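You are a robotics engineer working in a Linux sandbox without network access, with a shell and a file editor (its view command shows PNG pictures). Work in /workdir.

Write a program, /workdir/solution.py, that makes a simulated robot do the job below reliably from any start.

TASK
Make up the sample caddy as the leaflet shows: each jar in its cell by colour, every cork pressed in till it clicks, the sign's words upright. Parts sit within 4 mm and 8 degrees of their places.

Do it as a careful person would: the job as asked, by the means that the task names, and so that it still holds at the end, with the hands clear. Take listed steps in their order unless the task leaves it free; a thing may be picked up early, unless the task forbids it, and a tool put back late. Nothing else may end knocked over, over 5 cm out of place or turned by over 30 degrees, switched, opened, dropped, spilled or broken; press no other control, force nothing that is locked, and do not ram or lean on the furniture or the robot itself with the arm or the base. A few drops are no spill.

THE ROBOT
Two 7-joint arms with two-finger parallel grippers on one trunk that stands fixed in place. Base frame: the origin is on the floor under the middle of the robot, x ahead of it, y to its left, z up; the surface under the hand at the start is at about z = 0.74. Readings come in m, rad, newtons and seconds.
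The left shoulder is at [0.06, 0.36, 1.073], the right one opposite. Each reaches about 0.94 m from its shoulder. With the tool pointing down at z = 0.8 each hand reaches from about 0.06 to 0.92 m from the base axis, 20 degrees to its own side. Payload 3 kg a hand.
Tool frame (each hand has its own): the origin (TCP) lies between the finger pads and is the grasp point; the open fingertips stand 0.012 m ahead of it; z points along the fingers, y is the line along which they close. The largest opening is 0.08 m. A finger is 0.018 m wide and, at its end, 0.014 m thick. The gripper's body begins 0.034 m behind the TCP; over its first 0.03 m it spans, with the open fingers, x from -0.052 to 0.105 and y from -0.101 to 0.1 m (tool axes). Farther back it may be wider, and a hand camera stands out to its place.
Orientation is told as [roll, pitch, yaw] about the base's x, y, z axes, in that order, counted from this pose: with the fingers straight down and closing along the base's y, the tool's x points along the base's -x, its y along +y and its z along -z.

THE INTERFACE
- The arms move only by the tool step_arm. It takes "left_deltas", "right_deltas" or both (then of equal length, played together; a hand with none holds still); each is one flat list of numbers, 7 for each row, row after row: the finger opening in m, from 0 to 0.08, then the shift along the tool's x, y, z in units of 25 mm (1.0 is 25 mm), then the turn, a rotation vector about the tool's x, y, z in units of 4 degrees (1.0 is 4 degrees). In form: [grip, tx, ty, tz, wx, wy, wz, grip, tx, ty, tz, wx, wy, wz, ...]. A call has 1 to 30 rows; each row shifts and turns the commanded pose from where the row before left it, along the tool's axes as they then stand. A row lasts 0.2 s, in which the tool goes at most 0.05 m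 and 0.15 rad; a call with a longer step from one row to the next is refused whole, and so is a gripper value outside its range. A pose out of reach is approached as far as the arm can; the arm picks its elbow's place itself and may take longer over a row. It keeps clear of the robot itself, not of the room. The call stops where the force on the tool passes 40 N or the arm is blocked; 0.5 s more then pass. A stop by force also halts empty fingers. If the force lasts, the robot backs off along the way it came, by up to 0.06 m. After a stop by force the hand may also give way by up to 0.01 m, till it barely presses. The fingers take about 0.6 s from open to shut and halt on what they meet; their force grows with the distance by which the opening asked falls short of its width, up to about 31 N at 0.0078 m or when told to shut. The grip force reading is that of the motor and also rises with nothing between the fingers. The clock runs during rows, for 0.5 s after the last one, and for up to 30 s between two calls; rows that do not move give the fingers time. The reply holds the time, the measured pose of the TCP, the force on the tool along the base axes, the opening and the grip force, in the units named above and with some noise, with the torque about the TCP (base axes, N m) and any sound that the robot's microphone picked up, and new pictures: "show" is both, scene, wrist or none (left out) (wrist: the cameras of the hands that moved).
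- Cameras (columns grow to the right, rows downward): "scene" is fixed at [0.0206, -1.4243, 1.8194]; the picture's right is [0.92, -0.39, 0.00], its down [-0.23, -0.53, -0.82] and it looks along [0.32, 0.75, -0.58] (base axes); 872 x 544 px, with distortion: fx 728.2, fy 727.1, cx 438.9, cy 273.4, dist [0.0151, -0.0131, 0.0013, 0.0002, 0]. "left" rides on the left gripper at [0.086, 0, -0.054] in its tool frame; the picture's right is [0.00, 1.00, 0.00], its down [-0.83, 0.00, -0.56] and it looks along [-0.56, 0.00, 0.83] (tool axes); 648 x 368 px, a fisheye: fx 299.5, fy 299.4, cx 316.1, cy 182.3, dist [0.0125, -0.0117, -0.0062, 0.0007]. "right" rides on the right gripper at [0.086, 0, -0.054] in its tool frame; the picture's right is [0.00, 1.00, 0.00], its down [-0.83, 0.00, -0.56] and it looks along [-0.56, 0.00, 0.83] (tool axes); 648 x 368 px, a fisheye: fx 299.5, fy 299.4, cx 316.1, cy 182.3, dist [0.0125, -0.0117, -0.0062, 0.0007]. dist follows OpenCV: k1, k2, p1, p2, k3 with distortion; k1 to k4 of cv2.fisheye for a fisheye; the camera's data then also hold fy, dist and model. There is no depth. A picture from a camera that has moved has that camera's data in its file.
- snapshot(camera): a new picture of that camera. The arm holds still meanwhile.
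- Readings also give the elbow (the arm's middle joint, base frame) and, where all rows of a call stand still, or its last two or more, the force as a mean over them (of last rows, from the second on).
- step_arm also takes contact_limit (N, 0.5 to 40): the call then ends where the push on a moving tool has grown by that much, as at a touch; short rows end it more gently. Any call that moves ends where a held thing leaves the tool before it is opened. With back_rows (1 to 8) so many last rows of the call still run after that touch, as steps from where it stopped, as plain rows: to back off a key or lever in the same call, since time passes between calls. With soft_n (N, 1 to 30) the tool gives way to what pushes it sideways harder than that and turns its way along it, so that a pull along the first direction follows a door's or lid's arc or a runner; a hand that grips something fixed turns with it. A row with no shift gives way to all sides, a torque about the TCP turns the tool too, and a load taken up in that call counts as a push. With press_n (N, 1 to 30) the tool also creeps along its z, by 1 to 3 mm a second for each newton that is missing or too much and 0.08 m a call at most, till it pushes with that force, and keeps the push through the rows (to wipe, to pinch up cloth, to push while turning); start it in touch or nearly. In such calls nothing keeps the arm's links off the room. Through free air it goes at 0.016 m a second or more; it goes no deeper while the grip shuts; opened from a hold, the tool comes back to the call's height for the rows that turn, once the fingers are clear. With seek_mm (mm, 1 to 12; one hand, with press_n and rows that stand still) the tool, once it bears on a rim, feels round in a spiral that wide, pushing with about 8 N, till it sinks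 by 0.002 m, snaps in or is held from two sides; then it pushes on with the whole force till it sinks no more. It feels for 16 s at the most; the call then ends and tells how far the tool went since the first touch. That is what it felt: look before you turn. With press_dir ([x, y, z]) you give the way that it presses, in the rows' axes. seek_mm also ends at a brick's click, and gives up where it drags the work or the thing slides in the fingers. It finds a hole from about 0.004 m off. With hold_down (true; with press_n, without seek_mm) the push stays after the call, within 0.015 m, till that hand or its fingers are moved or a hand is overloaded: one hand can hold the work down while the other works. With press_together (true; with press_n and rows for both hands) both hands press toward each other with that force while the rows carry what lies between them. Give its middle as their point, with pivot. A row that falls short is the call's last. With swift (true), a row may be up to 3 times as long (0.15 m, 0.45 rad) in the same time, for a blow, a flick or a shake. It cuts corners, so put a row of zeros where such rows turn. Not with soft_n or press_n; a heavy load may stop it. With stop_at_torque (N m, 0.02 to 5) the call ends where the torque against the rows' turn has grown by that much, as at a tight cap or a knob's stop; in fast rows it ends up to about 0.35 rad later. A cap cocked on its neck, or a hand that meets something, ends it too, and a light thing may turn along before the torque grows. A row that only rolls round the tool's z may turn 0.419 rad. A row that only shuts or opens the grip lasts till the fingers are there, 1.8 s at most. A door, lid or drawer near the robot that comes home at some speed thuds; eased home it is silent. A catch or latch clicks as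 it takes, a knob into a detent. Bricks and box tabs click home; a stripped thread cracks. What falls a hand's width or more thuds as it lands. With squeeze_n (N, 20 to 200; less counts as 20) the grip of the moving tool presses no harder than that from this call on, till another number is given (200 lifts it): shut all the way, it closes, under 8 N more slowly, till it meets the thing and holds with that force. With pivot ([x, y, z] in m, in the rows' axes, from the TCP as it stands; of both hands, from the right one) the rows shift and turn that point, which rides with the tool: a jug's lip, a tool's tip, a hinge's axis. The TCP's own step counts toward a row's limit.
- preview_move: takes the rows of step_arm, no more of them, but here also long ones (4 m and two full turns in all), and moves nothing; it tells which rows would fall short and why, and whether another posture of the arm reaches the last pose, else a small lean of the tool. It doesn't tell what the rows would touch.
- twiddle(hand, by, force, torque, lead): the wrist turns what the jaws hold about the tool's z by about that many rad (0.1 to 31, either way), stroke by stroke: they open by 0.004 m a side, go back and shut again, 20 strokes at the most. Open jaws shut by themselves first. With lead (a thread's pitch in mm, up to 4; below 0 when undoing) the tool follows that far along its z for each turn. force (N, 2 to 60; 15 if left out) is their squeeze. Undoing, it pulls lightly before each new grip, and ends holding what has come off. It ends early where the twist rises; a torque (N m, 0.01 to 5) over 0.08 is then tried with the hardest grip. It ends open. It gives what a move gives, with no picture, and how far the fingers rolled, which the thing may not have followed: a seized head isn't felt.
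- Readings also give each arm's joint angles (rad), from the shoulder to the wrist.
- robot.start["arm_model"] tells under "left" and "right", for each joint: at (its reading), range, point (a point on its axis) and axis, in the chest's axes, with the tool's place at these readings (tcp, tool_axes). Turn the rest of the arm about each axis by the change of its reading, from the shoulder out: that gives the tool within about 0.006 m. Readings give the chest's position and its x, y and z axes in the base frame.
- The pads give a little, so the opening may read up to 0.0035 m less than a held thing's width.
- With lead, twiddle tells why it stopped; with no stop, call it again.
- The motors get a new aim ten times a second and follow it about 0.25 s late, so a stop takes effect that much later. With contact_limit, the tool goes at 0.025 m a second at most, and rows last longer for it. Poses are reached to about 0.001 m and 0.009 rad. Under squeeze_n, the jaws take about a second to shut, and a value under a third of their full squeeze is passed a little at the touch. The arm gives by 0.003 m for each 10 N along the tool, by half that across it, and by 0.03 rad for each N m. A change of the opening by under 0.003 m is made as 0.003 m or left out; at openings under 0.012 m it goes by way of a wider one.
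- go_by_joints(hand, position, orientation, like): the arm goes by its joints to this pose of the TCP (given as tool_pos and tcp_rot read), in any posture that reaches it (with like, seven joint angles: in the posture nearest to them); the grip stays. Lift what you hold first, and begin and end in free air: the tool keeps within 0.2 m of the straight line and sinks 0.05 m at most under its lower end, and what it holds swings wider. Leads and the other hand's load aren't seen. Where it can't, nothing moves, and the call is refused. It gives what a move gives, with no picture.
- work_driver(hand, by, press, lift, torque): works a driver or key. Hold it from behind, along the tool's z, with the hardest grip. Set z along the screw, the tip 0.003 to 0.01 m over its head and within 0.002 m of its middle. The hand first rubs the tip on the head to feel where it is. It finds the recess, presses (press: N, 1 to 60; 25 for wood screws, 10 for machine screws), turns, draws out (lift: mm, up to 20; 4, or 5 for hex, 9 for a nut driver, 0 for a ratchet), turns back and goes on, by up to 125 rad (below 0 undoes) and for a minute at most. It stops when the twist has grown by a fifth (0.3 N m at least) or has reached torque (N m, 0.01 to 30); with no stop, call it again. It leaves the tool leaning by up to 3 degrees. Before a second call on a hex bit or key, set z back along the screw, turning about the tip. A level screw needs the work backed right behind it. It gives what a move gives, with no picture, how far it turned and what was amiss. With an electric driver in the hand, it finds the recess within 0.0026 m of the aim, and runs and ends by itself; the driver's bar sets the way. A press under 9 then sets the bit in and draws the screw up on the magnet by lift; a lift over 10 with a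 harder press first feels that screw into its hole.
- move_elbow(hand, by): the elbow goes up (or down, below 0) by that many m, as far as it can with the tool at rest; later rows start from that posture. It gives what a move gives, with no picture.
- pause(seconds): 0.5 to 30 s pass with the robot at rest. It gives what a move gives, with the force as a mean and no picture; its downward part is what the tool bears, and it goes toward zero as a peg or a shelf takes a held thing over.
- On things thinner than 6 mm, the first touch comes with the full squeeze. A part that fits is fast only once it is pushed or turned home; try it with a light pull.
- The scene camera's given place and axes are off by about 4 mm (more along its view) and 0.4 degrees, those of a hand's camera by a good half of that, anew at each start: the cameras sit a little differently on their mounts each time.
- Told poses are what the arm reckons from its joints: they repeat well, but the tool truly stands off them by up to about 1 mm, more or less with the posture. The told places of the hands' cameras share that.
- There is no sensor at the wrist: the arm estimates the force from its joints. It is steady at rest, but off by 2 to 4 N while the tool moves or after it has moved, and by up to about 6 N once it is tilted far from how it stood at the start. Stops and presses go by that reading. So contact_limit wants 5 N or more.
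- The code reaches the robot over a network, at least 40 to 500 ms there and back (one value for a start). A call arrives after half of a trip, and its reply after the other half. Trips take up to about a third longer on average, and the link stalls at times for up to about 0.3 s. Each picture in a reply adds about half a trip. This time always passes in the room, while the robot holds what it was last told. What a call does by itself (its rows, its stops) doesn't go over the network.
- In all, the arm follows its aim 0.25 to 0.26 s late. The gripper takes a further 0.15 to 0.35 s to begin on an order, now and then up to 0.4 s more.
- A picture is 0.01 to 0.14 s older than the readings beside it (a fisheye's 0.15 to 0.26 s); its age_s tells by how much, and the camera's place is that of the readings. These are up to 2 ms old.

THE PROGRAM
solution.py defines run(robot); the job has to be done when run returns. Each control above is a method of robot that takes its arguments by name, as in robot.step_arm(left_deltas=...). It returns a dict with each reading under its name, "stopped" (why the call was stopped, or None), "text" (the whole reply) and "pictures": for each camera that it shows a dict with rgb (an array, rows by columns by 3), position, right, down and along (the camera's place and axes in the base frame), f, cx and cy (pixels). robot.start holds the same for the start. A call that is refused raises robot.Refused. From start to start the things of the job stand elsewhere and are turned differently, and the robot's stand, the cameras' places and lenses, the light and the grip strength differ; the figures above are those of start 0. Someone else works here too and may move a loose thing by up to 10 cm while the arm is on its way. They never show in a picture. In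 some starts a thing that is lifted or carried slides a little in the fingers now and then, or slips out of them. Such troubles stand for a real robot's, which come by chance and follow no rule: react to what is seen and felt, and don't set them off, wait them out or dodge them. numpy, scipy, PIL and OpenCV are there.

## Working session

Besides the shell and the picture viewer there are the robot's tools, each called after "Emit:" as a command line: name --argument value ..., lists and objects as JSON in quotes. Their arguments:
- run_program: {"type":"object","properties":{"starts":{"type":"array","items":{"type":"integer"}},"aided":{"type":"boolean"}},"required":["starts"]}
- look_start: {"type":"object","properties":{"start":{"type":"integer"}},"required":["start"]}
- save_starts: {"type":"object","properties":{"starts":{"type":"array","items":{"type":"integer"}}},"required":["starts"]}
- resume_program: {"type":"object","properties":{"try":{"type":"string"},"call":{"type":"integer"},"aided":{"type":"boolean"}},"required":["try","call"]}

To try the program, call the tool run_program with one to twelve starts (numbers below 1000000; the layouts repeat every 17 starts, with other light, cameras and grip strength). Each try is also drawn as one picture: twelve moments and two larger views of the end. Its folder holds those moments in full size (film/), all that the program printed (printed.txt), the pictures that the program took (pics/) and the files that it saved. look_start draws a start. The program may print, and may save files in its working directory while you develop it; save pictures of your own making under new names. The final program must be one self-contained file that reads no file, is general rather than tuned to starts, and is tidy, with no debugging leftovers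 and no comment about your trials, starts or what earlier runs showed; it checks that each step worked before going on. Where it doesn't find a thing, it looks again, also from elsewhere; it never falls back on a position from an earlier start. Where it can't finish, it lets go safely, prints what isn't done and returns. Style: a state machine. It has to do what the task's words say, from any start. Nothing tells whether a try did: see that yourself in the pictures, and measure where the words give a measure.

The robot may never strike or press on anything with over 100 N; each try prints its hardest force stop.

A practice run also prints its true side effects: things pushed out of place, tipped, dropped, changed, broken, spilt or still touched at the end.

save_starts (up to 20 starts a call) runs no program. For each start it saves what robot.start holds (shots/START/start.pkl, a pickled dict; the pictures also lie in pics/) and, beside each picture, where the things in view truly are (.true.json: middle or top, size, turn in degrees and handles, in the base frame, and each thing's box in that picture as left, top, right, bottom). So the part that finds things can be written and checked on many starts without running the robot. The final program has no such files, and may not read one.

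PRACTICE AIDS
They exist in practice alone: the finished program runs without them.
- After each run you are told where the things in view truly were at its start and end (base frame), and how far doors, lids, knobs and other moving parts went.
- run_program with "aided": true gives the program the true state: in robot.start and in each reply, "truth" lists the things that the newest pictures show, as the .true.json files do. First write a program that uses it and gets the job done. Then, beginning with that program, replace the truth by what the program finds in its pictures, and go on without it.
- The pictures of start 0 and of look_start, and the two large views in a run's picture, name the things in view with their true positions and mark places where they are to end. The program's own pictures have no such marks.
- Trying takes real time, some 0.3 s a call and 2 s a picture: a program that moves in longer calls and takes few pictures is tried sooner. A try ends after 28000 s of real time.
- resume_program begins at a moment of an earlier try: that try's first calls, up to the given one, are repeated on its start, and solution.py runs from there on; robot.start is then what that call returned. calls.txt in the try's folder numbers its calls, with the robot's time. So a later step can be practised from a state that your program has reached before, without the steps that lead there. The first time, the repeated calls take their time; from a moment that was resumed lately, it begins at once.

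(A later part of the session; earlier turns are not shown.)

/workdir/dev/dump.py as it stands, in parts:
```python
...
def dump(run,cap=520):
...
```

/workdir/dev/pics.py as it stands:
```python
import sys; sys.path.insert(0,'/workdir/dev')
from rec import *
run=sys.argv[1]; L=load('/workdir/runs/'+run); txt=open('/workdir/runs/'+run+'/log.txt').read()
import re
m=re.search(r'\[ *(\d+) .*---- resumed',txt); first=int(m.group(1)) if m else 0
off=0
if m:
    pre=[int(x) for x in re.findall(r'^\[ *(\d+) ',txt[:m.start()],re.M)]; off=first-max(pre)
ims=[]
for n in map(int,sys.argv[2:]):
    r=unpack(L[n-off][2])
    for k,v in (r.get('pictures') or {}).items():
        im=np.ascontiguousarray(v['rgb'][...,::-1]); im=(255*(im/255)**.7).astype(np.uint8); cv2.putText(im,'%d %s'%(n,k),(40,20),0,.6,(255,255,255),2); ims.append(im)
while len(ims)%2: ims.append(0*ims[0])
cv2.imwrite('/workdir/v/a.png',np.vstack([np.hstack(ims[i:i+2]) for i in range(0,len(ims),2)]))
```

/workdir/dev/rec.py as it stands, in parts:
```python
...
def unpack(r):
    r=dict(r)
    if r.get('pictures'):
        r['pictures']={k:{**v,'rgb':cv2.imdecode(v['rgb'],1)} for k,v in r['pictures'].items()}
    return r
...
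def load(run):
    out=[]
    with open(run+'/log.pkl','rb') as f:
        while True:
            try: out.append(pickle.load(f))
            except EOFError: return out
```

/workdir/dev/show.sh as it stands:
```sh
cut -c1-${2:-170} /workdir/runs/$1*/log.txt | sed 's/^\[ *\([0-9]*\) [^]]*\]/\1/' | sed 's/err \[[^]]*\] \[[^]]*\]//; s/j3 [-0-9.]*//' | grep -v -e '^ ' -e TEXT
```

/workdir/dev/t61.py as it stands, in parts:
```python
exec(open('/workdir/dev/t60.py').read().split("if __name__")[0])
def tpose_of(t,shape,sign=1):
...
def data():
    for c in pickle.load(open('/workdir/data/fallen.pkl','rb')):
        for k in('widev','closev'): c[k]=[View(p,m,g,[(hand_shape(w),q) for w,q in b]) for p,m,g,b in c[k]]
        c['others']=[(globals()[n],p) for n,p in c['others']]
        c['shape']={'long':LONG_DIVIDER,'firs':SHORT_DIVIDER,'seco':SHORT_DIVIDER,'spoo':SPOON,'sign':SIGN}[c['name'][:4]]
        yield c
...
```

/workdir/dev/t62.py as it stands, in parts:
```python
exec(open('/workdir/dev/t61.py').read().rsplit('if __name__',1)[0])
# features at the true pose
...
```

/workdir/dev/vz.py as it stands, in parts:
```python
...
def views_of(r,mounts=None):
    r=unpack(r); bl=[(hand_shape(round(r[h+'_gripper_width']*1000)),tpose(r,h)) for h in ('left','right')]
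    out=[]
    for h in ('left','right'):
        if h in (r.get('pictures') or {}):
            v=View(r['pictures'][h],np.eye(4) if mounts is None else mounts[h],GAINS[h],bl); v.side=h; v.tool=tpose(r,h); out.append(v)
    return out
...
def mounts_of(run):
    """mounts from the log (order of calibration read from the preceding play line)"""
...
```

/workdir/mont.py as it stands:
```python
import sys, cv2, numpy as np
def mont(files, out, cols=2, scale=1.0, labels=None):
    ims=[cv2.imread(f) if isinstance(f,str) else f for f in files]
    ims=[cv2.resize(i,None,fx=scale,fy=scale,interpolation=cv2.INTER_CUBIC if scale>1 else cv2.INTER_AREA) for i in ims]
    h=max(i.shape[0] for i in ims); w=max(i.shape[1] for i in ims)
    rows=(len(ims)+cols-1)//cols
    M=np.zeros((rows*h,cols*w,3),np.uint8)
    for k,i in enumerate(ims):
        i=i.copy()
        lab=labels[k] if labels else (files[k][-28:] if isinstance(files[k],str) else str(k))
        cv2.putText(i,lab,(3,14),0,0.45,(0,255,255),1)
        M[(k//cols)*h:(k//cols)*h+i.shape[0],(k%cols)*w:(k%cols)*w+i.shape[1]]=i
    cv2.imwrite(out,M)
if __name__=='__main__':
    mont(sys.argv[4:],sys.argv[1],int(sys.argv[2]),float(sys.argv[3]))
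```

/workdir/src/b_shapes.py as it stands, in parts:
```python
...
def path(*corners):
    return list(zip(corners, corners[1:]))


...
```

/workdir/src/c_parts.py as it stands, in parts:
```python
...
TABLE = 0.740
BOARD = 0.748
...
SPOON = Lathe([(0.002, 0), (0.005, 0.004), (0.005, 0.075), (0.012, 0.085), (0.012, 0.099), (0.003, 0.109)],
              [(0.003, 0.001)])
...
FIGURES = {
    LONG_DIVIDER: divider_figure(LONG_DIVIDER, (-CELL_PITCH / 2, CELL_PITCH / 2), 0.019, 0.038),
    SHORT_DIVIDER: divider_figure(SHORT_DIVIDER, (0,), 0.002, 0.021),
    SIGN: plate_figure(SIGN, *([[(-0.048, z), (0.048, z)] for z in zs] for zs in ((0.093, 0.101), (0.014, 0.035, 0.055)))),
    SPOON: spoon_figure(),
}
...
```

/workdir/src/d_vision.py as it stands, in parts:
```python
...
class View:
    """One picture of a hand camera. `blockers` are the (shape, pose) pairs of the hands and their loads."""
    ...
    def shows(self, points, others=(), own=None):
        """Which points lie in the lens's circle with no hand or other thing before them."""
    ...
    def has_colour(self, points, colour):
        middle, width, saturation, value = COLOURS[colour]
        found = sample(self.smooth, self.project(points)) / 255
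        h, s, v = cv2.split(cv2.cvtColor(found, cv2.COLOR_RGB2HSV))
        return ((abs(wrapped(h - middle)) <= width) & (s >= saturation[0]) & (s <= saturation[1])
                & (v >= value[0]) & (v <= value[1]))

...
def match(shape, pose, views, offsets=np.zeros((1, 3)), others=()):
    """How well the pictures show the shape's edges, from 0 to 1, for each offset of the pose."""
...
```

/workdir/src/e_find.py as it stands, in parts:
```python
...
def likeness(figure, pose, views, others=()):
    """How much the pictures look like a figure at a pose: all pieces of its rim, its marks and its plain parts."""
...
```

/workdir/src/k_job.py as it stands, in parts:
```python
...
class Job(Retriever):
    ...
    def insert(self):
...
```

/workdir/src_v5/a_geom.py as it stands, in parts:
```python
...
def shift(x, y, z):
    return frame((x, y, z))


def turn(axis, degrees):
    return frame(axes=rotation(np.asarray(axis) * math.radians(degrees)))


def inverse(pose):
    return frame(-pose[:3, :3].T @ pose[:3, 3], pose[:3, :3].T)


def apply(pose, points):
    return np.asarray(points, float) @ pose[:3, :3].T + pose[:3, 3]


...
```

```bash
cd /workdir/dev; cat vz.py | head -40; cat > t75.py <<'EOF'
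exec(open('/workdir/dev/t61.py').read().split("if __name__")[0].replace("exec(open('/workdir/dev/t60.py').read().split(\"","exec(open('/workdir/dev/t60.py').read().split('if __name__')[0])#") if 0 else "")
EOF
python3 - <<'EOF'
s=open('/workdir/dev/t61.py').read()
s=s[:s.rindex("if __name__")]
s+='''
def more():
    """cases from the resumed try 026"""
    L=load('/workdir/runs/026_start120'); M=mounts_of('026_start120'); out=[]
    rack=shift(.835,-.122,BOARD)@turn(Z,-90)
    for n,spot in ((85,(.39,.388)),(94,(.40,.18)),(101,(.40,.14)),(104,(.40,.09)),(113,(.40,.22)),(106,(.393,.048))):
        vs=[views_of(unpack(L[i-62][2]),M)[0] for i in (n-1,n)]; T={t['name']:t for i in (n-1,n) for t in L[i-62][2]['truth']}
        others=[('CADDY',shift(.40,.018,TABLE)@turn(Z,-90.3)),('RACK',rack)]
        pk=lambda v:(v.picture,inverse(v.told)@v.camera,v.gains,[(round(1000*2*(s.boxes[3][:,1].max()*-1)),p) for s,p in v.blockers])
        out.append(dict(run='026_%d'%n,name='sign',spot=np.r_[spot,.76],truth=T['header sign'],widev=[pk(v) for v in vs],closev=[pk(v) for v in vs],others=others))
    old=[c for c in pickle.load(open('/workdir/data/fallen.pkl','rb')) if not c['run'].startswith('026')]
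    pickle.dump(old+out,open('/workdir/data/fallen.pkl','wb'))
'''
open('/workdir/dev/fal.py','w').write(s)
EOF
cat > t75.py <<'EOF'
exec(open('/workdir/dev/fal.py').read())
if sys.argv[1:]: more()
for i,c in enumerate(data()):
    sh=c['shape']; F=FIGURES[sh]; t=c['truth']
    if sh is SPOON: Ps=[shift(*t['centre'])@turn(Z,t['yaw']+f)@turn(X,t['tilt'])@shift(0,0,-sh.height/2) for f in (0,180)]
    else: Ps=[shift(*t['centre'])@turn(Z,t['yaw']+f)@turn(X,t['tilt'])@shift(0,0,-sh.height/2) for f in (0,180)]
    out=''
    for vs in (c['widev'],c['closev']):
        P=max(Ps,key=lambda P:likeness(F,P,vs,c['others']))
        def m(f,pts):
            pts=apply(P,pts); return np.concatenate([f(v,pts[None])[0,v.shows(pts,c['others'])] for v in vs]+[[0]]).mean()
        col=lambda n:(lambda v,p:v.has_colour(p,n))
        body=F.plain if sh is not SPOON else np.outer(np.linspace(.005,.1,20),Z)
        out+=' | rim %.2f %.2f busy %.2f %.2f white %.2f tan %.2f table %.2f green %.2f'%(*[match(p,P,vs,others=c['others'])[0] for p in F.pieces],m(View.edge_strength,F.marked),m(View.edge_strength,F.plain),m(col('white'),F.marked),m(col('tan'),body),m(col('table'),body),m(col('green'),body))
    print(i,c['run'][-3:],c['name'][:5],t['tilt'],out)
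EOF
python3 t75.py 1 | sort -k3,3
```

```text
import sys,glob,os,time
sys.path.insert(0,'/workdir'); sys.path.insert(0,'/workdir/dev')
os.environ['OPENBLAS_NUM_THREADS']='1'
for f in sorted(glob.glob('/workdir/src/[a-z]_*.py')): exec(compile(open(f).read(),f,'exec'))
from rec import load,unpack
from mont import mont
np.set_printoptions(precision=4,suppress=True,linewidth=160)
def tpose(r,h): return frame(r[h+'_tool_pos'],Rotation.from_euler('xyz',r[h+'_tcp_rot']).as_matrix()@np.diag([-1.,1,-1]))
GAINS={'left':np.ones(3,np.float32),'right':np.ones(3,np.float32)}
def views_of(r,mounts=None):
    r=unpack(r); bl=[(hand_shape(round(r[h+'_gripper_width']*1000)),tpose(r,h)) for h in ('left','right')]
    out=[]
    for h in ('left','right'):
        if h in (r.get('pictures') or {}):
            v=View(r['pictures'][h],np.eye(4) if mounts is None else mounts[h],GAINS[h],bl); v.side=h; v.tool=tpose(r,h); out.append(v)
    return out
def draw(view,things,scale=2,crop=None,gain=1.3,others=(),rot=True):
    im=cv2.resize(np.clip(view.rgb[:,:,::-1]*gain,0,255).astype(np.uint8),None,fx=scale,fy=scale,interpolation=cv2.INTER_CUBIC)
    allp=[]
    for shape,pose in things:
        px=view.edges_of(shape,pose,others)[1]; allp.append(px)
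        for u in px: cv2.circle(im,tuple(int(x*16) for x in (u+.5)*scale-.5),12,(255,255,0),-1,16,4)
    if crop:
        c=view.project(apply(things[0][1],things[0][0].centre)[None])[0]
        w,h=crop if isinstance(crop,tuple) else (crop,crop)
        im=cv2.getRectSubPix(im,(int(w*scale),int(h*scale)),tuple(float(x) for x in np.round(c*scale)))
    return cv2.rotate(im,cv2.ROTATE_180) if rot else im
def truths(L,i=None):
    out={}
    for l in (L[:5] if i is None else [L[i]]):
        for t in l[2].get('truth',[]):
            if not any(n==t['name'] and np.linalg.norm(np.subtract(c,t['centre']))<.01 for n,c in out): out[(t['name'],tuple(t['centre']))]=t
    return list(out.values())
def ortho(view,z,xr,yr,res=.001,gain=1.2):
    xs=np.arange(xr[1],xr[0],-res); ys=np.arange(yr[1],yr[0],-res)
    P=np.stack(np.meshgrid(xs,ys,[z],indexing='ij'),-1)[:,:,0]
    return np.clip(sample(view.rgb[:,:,::-1].copy(),view.project(P))*gain,0,255).astype(np.uint8)
import pickle
def loadn(run,upto=10**9):
    out=[]Traceback (most recent call last):
  File "/workdir/dev/t75.py", line 2, in <module>
    if sys.argv[1:]: more()
                     ~~~~^^
  File "<string>", line 40, in more
  File "<string>", line 11, in views_of
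  File "/workdir/dev/rec.py", line 11, in unpack
    r['pictures']={k:{**v,'rgb':cv2.imdecode(v['rgb'],1)} for k,v in r['pictures'].items()}
                                ~~~~~~~~~~~~^^^^^^^^^^^^
cv2.error: OpenCV(4.12.0) /io/opencv/modules/imgcodecs/src/loadsave.cpp:1268: error: (-215:Assertion failed) buf.checkVector(1, CV_8U) > 0 in function 'imdecode_'
```

```bash
cd /workdir/dev; sed -n 40,70p vz.py; sed -i 's/views_of(unpack(L\[i-62\]\[2\]),M)/views_of(L[i-62][2],M)/' fal.py; python3 t75.py 1 | sort -k3,3
```

```text
    out=[]
    with open('/workdir/runs/'+run+'/log.pkl','rb') as f:
        while len(out)<=upto:
            try: l=pickle.load(f)
            except EOFError: break
            if 'refused' not in l[2]: out.append(l)
    for h in GAINS: GAINS[h]=white_balance(unpack(out[0][2])['pictures'][h])
    return out
import re
def mounts_of(run):
    """mounts from the log (order of calibration read from the preceding play line)"""
    L=open('/workdir/runs/'+run+'/log.txt').read().split('\n'); M={}; side=None
    for l in L:
        m=re.search(r'play (\w) ',l)
        if m: side={'l':'left','r':'right'}[m.group(1)]
        m=re.search(r'mount \[(.*?)\] \[(.*?)\]',l)
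        if m: M[side]=frame(np.array(m.group(1).split(),float)/1000,rotation(np.radians(np.array(m.group(2).split(),float))))
    return M
1 120 first 90  | rim 0.84 0.70 busy 0.84 0.11 white 0.00 tan 0.99 table 0.00 green 0.00 | rim 0.85 0.46 busy 0.84 0.08 white 0.00 tan 0.99 table 0.00 green 0.00
12 123 first 90  | rim 0.56 0.64 busy 0.81 0.15 white 0.00 tan 0.99 table 0.00 green 0.00 | rim 0.47 0.43 busy 0.82 0.09 white 0.00 tan 0.99 table 0.00 green 0.00
18 126 first 97  | rim 0.67 0.80 busy 0.84 0.21 white 0.00 tan 0.99 table 0.00 green 0.00 | rim 0.63 0.81 busy 0.87 0.19 white 0.00 tan 0.99 table 0.00 green 0.00
8 122 first 93  | rim 0.68 0.47 busy 0.85 0.12 white 0.00 tan 0.99 table 0.00 green 0.00 | rim 0.67 0.18 busy 0.88 0.12 white 0.00 tan 0.99 table 0.00 green 0.00
0 120 long  90  | rim 0.87 0.72 busy 0.81 0.36 white 0.00 tan 0.99 table 0.00 green 0.00 | rim 0.86 0.48 busy 0.82 0.29 white 0.00 tan 0.99 table 0.00 green 0.00
11 123 long  90  | rim 0.60 0.71 busy 0.88 0.18 white 0.00 tan 1.00 table 0.00 green 0.00 | rim 0.30 0.69 busy 0.88 0.15 white 0.00 tan 1.00 table 0.00 green 0.00
17 126 long  32  | rim 0.84 0.22 busy 0.84 0.88 white 0.00 tan 1.00 table 0.00 green 0.00 | rim 0.77 0.31 busy 0.76 0.62 white 0.00 tan 1.00 table 0.00 green 0.00
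21 128 long  90  | rim 0.90 0.76 busy 0.83 0.37 white 0.00 tan 0.99 table 0.00 green 0.00 | rim 0.89 0.70 busy 0.85 0.32 white 0.00 tan 0.99 table 0.00 green 0.00
7 122 long  90  | rim 0.68 0.40 busy 0.89 0.17 white 0.00 tan 1.00 table 0.00 green 0.00 | rim 0.59 0.34 busy 0.90 0.14 white 0.00 tan 1.00 table 0.00 green 0.00
22 128 secon 90  | rim 0.73 0.62 busy 0.80 0.48 white 0.00 tan 0.99 table 0.00 green 0.00 | rim 0.64 0.54 busy 0.82 0.44 white 0.00 tan 0.99 table 0.00 green 0.00
4 121 secon 4  | rim 0.84 0.31 busy 0.66 0.70 white 0.00 tan 0.99 table 0.00 green 0.00 | rim 0.76 0.29 busy 0.70 0.66 white 0.00 tan 0.99 table 0.00 green 0.00
10 122 sign 90  | rim 0.41 0.37 busy 0.80 0.28 white 0.71 tan 0.00 table 0.99 green 0.00 | rim 0.27 0.40 busy 0.85 0.31 white 0.57 tan 0.00 table 0.99 green 0.00
14 123 sign 90  | rim 0.56 0.44 busy 0.76 0.13 white 0.40 tan 0.00 table 0.99 green 0.00 | rim 0.54 0.46 busy 0.78 0.14 white 0.30 tan 0.00 table 0.99 green 0.00
15 124 sign 90  | rim 0.83 0.62 busy 0.83 0.18 white 0.65 tan 0.00 table 0.99 green 0.05 | rim 0.83 0.47 busy 0.85 0.19 white 0.57 tan 0.00 table 0.99 green 0.03
20 126 sign 90  | rim 0.65 0.59 busy 0.78 0.10 white 0.53 tan 0.00 table 0.99 green 0.00 | rim 0.49 0.37 busy 0.80 0.09 white 0.34 tan 0.00 table 0.99 green 0.00
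24 130 sign 90  | rim 0.74 0.68 busy 0.80 0.11 white 0.59 tan 0.00 table 0.99 green 0.03 | rim 0.71 0.63 busy 0.83 0.13 white 0.50 tan 0.00 table 0.99 green 0.02
26 131 sign 90  | rim 0.81 0.82 busy 0.80 0.17 white 0.64 tan 0.00 table 0.99 green 0.00 | rim 0.83 0.78 busy 0.84 0.17 white 0.53 tan 0.00 table 0.99 green 0.01
28 133 sign 90  | rim 0.83 0.81 busy 0.80 0.22 white 0.62 tan 0.00 table 0.99 green 0.00 | rim 0.78 0.77 busy 0.84 0.24 white 0.56 tan 0.00 table 0.99 green 0.02
3 120 sign 90  | rim 0.54 0.41 busy 0.77 0.09 white 0.47 tan 0.00 table 0.99 green 0.00 | rim 0.69 0.36 busy 0.81 0.09 white 0.51 tan 0.00 table 0.99 green 0.00
30 135 sign 40  | rim 0.81 0.73 busy 0.79 0.59 white 0.71 tan 0.00 table 0.74 green 0.00 | rim 0.85 0.75 busy 0.80 0.48 white 0.54 tan 0.00 table 0.82 green 0.00
32 _85 sign 90  | rim 0.58 0.41 busy 0.78 0.08 white 0.48 tan 0.00 table 0.99 green 0.00 | rim 0.58 0.41 busy 0.78 0.08 white 0.48 tan 0.00 table 0.99 green 0.00
33 _94 sign 90  | rim 0.69 0.54 busy 0.84 0.16 white 0.65 tan 0.00 table 0.99 green 0.00 | rim 0.69 0.54 busy 0.84 0.16 white 0.65 tan 0.00 table 0.99 green 0.00
34 101 sign 90  | rim 0.51 0.55 busy 0.79 0.27 white 0.51 tan 0.00 table 0.99 green 0.00 | rim 0.51 0.55 busy 0.79 0.27 white 0.51 tan 0.00 table 0.99 green 0.00
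35 104 sign 90  | rim 0.58 0.58 busy 0.77 0.34 white 0.55 tan 0.00 table 0.99 green 0.00 | rim 0.58 0.58 busy 0.77 0.34 white 0.55 tan 0.00 table 0.99 green 0.00
36 113 sign 90  | rim 0.71 0.53 busy 0.78 0.39 white 0.51 tan 0.20 table 0.74 green 0.00 | rim 0.71 0.53 busy 0.78 0.39 white 0.51 tan 0.20 table 0.74 green 0.00
37 106 sign 90  | rim 0.44 0.52 busy 0.77 0.22 white 0.52 tan 0.00 table 0.99 green 0.00 | rim 0.44 0.52 busy 0.77 0.22 white 0.52 tan 0.00 table 0.99 green 0.00
6 121 sign 90  | rim 0.53 0.33 busy 0.79 0.24 white 0.64 tan 0.00 table 0.99 green 0.00 | rim 0.49 0.35 busy 0.83 0.26 white 0.55 tan 0.00 table 0.99 green 0.00
13 123 spoon 90  | rim 0.76 0.26 busy 0.73 0.40 white 0.00 tan 0.76 table 0.00 green 0.00 | rim 0.71 0.38 busy 0.73 0.28 white 0.00 tan 0.78 table 0.00 green 0.00
16 124 spoon 90  | rim 0.69 0.31 busy 0.71 0.53 white 0.00 tan 0.98 table 0.00 green 0.00 | rim 0.63 0.33 busy 0.67 0.42 white 0.00 tan 0.98 table 0.00 green 0.00
19 126 spoon 90  | rim 0.57 0.34 busy 0.76 0.73 white 0.00 tan 0.98 table 0.00 green 0.00 | rim 0.46 0.34 busy 0.78 0.65 white 0.00 tan 0.98 table 0.00 green 0.00
2 120 spoon 90  | rim 0.86 0.70 busy 0.86 0.34 white 0.00 tan 0.98 table 0.00 green 0.00 | rim 0.83 0.70 busy 0.85 0.25 white 0.00 tan 0.98 table 0.00 green 0.00
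23 128 spoon 90  | rim 0.71 0.45 busy 0.66 0.37 white 0.00 tan 0.98 table 0.00 green 0.00 | rim 0.69 0.47 busy 0.69 0.31 white 0.00 tan 0.98 table 0.00 green 0.00
25 130 spoon 90  | rim 0.78 0.51 busy 0.75 0.37 white 0.00 tan 0.98 table 0.00 green 0.00 | rim 0.73 0.49 busy 0.77 0.20 white 0.00 tan 0.98 table 0.00 green 0.00
27 131 spoon 90  | rim 0.75 0.38 busy 0.73 0.36 white 0.00 tan 0.98 table 0.00 green 0.00 | rim 0.67 0.40 busy 0.73 0.24 white 0.00 tan 0.98 table 0.00 green 0.00
29 133 spoon 90  | rim 0.80 0.38 busy 0.72 0.38 white 0.00 tan 0.98 table 0.00 green 0.00 | rim 0.77 0.38 busy 0.71 0.24 white 0.00 tan 0.98 table 0.00 green 0.00
31 135 spoon 90  | rim 0.84 0.61 busy 0.83 0.38 white 0.00 tan 0.98 table 0.00 green 0.00 | rim 0.85 0.66 busy 0.83 0.37 white 0.00 tan 0.93 table 0.00 green 0.00
5 121 spoon 90  | rim 0.77 0.34 busy 0.74 0.58 white 0.00 tan 0.98 table 0.00 green 0.00 | rim 0.76 0.29 busy 0.69 0.44 white 0.00 tan 0.98 table 0.00 green 0.00
9 122 spoon 90  | rim 0.67 0.44 busy 0.68 0.49 white 0.00 tan 0.98 table 0.00 green 0.00 | rim 0.52 0.49 busy 0.71 0.41 white 0.00 tan 0.98 table 0.00 green 0.00
```

```bash
cd /workdir; for r in 024 023; do echo $r; bash dev/show.sh $r 200 | sed "s/{'contact_limit': \([0-9]*\)}/c\1/; s/  */ /g" | sed -n '/tool x/,/parked/p' | cut -c1-130| head -48; done
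```

```text
024
31 tool x [-0.0 1.0 0.1] [0.00 0.05 -1.00] True -26.64608925350015
32 play l 15 [400.3 275.2 782.2] w 59.8 F [1.7, 1.0, 1.4] 
33 play l 1 [400.2 275.7 761.7] w 59.8 F [1.3, -0.1, 1.9] 
34 play l 4 c7 [400.0 275.9 752.8] w 59.6 F [-0.5, 0.3, 4.8] 
34 touch 0.3
35 play l 11 [400.3 238.1 753.0] w 59.7 F [3.1, 6.0, 0.8] 
35 TRUE at stop ([0.401, 0.173, 0.742], 90, 0.0, [0.74, 0.743])
35 caddy ([0.401, 0.017, 0.762], 0, -90.0, [0.74, 0.784])
36 play l 3 [400.2 237.6 761.7] w 60.0 F [0.2, 5.9, -0.5] 
36 TRUE 5 ([0.401, 0.172, 0.746], 94, 0.0, [0.74, 0.752])
37 play l 4 [399.5 233.3 776.6] w 59.8 F [1.6, 8.7, 1.0] 
37 TRUE 12 ([0.4, 0.169, 0.755], 103, 0.0, [0.74, 0.769])
38 play l 7 L [399.4 223.7 800.6] w 59.8 F [-0.9, 7.1, 4.5] 
38 TRUE 25 ([0.4, 0.164, 0.767], 116, 0.0, [0.74, 0.793])
39 play l 8 [399.7 207.3 824.3] w 59.8 F [0.5, 8.3, 3.8] 
39 TRUE 40 ([0.401, 0.155, 0.778], 130, 0.0, [0.74, 0.817])
40 play l 8 [399.9 183.1 843.8] w 59.8 F [0.5, 2.1, 1.0] 
40 TRUE 55 ([0.401, 0.143, 0.789], 147, 0.0, [0.74, 0.838])
41 play l 7 L [399.9 160.2 857.6] w 59.8 F [2.0, 0.5, 0.8] 
41 TRUE 70 ([0.401, 0.131, 0.795], 160, 0.0, [0.74, 0.849])
42 play l 8 [399.5 132.6 865.4] w 59.8 F [3.0, 0.2, -0.5] 
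42 TRUE 85 ([0.401, 0.117, 0.797], 174, 0.0, [0.74, 0.855])
43 play l 4 [399.6 118.9 865.3] w 59.8 F [2.7, 1.1, -0.4] 
43 TRUE 92 ([0.401, 0.111, 0.798], 178, 0.0, [0.74, 0.855])
44 play l 4 L [399.8 103.0 864.0] w 59.8 F [0.8, 1.1, 0.2] 
44 TRUE 100 ([0.401, 0.169, 0.741], 90, 0.0, [0.74, 0.743])
44 caddy ([0.401, 0.012, 0.762], 0, -90.0, [0.74, 0.784])
45 play l 2 L [399.7 103.6 914.1] w 59.8 F [0.4, 1.7, -1.7] 
45 TRUE up ([0.401, 0.169, 0.741], 90, 0.0, [0.74, 0.743])
46 play l 10 [469.9 371.1 1020.7] w 59.8 F [0.9, -1.7, -0.5] 
46 TRUE parked ([0.401, 0.169, 0.741], 90, 0.0, [0.74, 0.743])
023
```

```bash
cd /workdir; grep -n -A3 -E '^\[ *(95|96|97|98|99) ' runs/026_start120/log.txt | cut -c1-200 | head -14; python3 - <<'EOF'
import sys; sys.path.insert(0,'dev')
from rec import *
L=load('runs/026_start120')
for n in (96,97,98,99):
    r=L[n-62][2]; print(n,r['time_s'],r['left_tool_pos'],r['left_ft_force'],[ (t['centre'],t['tilt']) for t in r['truth'] if t['name'] in('header sign','sample caddy')],r['text'].partition('heard')[2])
for n in (161,):
    r=L[n-62][2]; print(r['text'][-400:])
L=load('runs/024_start120')
for l in L:
    if 'heard' in l[2]['text']: print(l[2]['time_s'],l[2]['text'].partition('heard')[2])
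EOF
python3 dev/pics.py 026_start120 94 157; python3 - <<'EOF'
import cv2
im=cv2.imread('/workdir/v/a.png'); a=im[230:368,140:520]; cv2.imwrite('/workdir/v/a.png',cv2.resize(a,None,fx=3.5,fy=3.5,interpolation=cv2.INTER_CUBIC))
EOF
```

```text
109:[ 95 365.1 c59]   play l 18   [411.6 266.5 766.7] err [-0.2 -0.2 0.2] [-0.19 -0.11 0.15] w 59.8 F [3.7, -0.2, 0.1] j3 -0.1  | true [404 189 741] tilt 90 yaw -173.0
110:[ 96 368.0 c59]   play l 12  {'contact_limit': 7} [411.1 266.6 752.8] err [-0.7 -0.1 0.0] [-0.19 0.00 0.21] w 59.8 F [1.8, 0.7, 1.6] j3 -0.1  | true [404 189 741] tilt 90 yaw -173.0
111:[ 96 368.0 c59]     TEXT ['stopped in row 11 (left hand): TOUCH']
112:[ 98 381.2 c59]   play l 59   [410.9 116.6 860.7] err [-0.0 -0.3 0.9] [-0.08 -0.11 0.09] w 59.8 F [1.0, 2.4, 0.7] j3 0.1  | true [398 172 741] tilt 90 yaw -180.0
113:[ 99 383.6 c59]   play l 8   [411.3 131.5 910.4] err [0.3 -0.4 0.6] [-0.19 -0.11 0.15] w 59.8 F [1.6, -0.2, -1.6] j3 0.1  | true [398 172 741] tilt 90 yaw -180.0
114:[ 99 383.6 c59] == retrieve sign
115-[100 386.1 c59]   play l 5 L  [410.3 115.8 921.6] err [0.6 -0.9 0.2] [-0.17 -0.04 0.36] w 79.8 F [2.4, -1.2, 0.3] j3 0.2  | true [398 172 741] tilt 90 yaw -180.0
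116-[101 390.4 c60]   play l 14 L  [406.3 110.8 922.0] err [0.2 -0.8 0.6] [-0.17 -0.01 0.23] w 79.8 F [2.3, -0.2, 0.8] j3 0.3  | true [398 172 741] tilt 90 yaw -180.0
117-[101 390.4 c67]     fallen 0.64 [400.5 90.1 741.5] lean 90 x 166
96 368.0 [0.4111, 0.2666, 0.7528] [1.8, 0.7, 1.6] [([0.401, 0.017, 0.762], 0), ([0.404, 0.189, 0.741], 90)] 
97 374.8 [0.4111, 0.208, 0.8235] [1.1, 2.1, -1.4] [([0.401, 0.016, 0.762], 0), ([0.398, 0.172, 0.741], 90)] 
98 381.2 [0.4109, 0.1166, 0.8607] [1.0, 2.4, 0.7] [([0.401, 0.016, 0.762], 0), ([0.398, 0.172, 0.741], 90)] 
99 383.6 [0.4113, 0.1315, 0.9104] [1.6, -0.2, -1.6] [([0.401, 0.016, 0.762], 0), ([0.398, 0.172, 0.741], 90)] 
elbow: [0.3201, -0.357, 1.2701]
right joints allow a turn about the tool's z of: [3.84, -3.142]
chest position: [-0.0, 0.0, 1.0731]
chest axes: [[1.0, 0.0, 0.0001], [0.0, 1.0, 0.0], [-0.0001, 0.0, 1.0]]
stops so far: 3, the hardest at 40 N
stopped in row 1 (right hand): the force on the tool passed its limit at 40 N (the readings are from after the stop); the commanded pose is now the measured one
```

View /workdir/v/a.png

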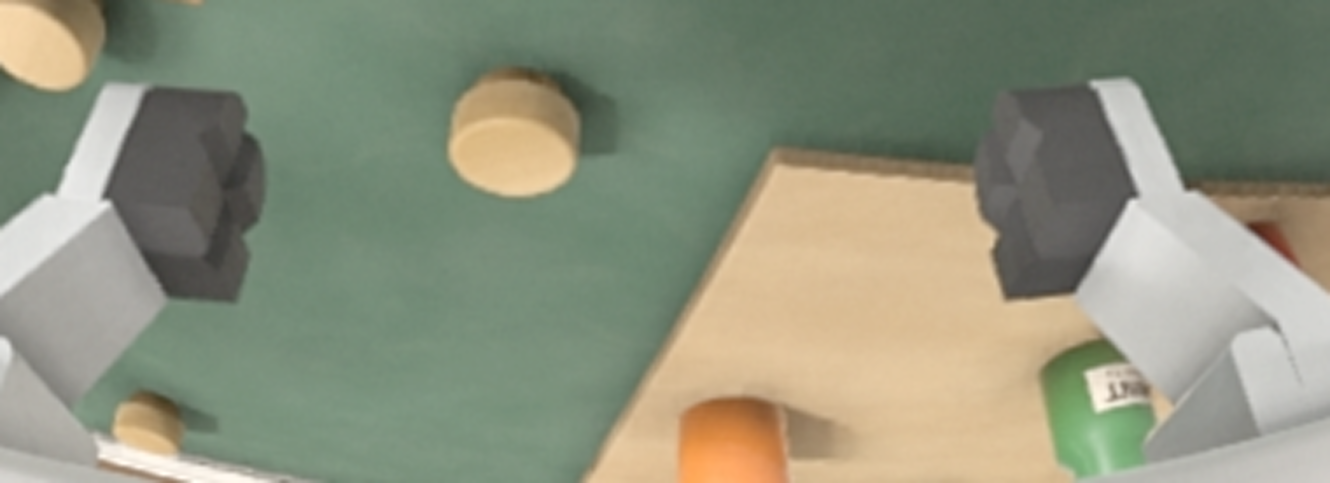

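```bash
cd /workdir; ls; wc -l src/*.py; ls dev runs | head -120
```

```text
__pycache__
data
dev
mont.py
pics
runs
shots
solution.py
src
src_v3
src_v4
src_v5
start0
v
   110 src/a_geom.py
   170 src/b_shapes.py
   132 src/c_parts.py
   244 src/d_vision.py
   214 src/e_find.py
   316 src/f_arm.py
   106 src/g_plan.py
   167 src/h_scene.py
   418 src/i_worker.py
   148 src/j_retriever.py
   468 src/k_job.py
  2493 total
dev:
D.pkl
__pycache__
armfit.py
base.py
build.sh
drop.py
ds.py
dump.py
dump2.py
ed.py
endcheck.py
fake.py
fal.py
fresh.py
hook.py
kin.py
kin_stubs.py
lay.py
layouts.pkl
m1.py
p1.py
p2.py
p3.py
p4.py
p5.py
pics.py
rec.py
resume.sh
sh.sh
show.sh
sumlog.py
t1.py
t10.py
t11.py
t12.py
t13.py
t14.py
t15.py
t16.py
t17.py
t18.py
t19.py
t2.py
t20.py
t21.py
t22.py
t23.py
t24.py
t25.py
t26.py
t27.py
t28.py
t29.py
t3.py
t30.py
t31.py
t32.py
t33.py
t4.py
t40.py
t41.py
t42.py
t43.py
t44.py
t45.py
t46.py
t47.py
t5.py
t50.py
t51.py
t52.py
t53.py
t54.py
t55.py
t56.py
t57.py
t6.py
t60.py
t61.py
t62.py
t7.py
t70.py
t71.py
t72.py
t73.py
t74.py
t75.py
t8.py
t9.py
tools.py
toy.py
toy_make.py
vz.py
why.py
x2.py
x3.py
x4.py
x5.py

runs:
002_start15
003_start15
004_start15
005_start9
006_start16
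006_start9
007_start17
007_start18
007_start22
007_start27
008_start2
008_start3
009_start3
010_start3
011_start0
011_start11
011_start13
011_start16
011_start2
```

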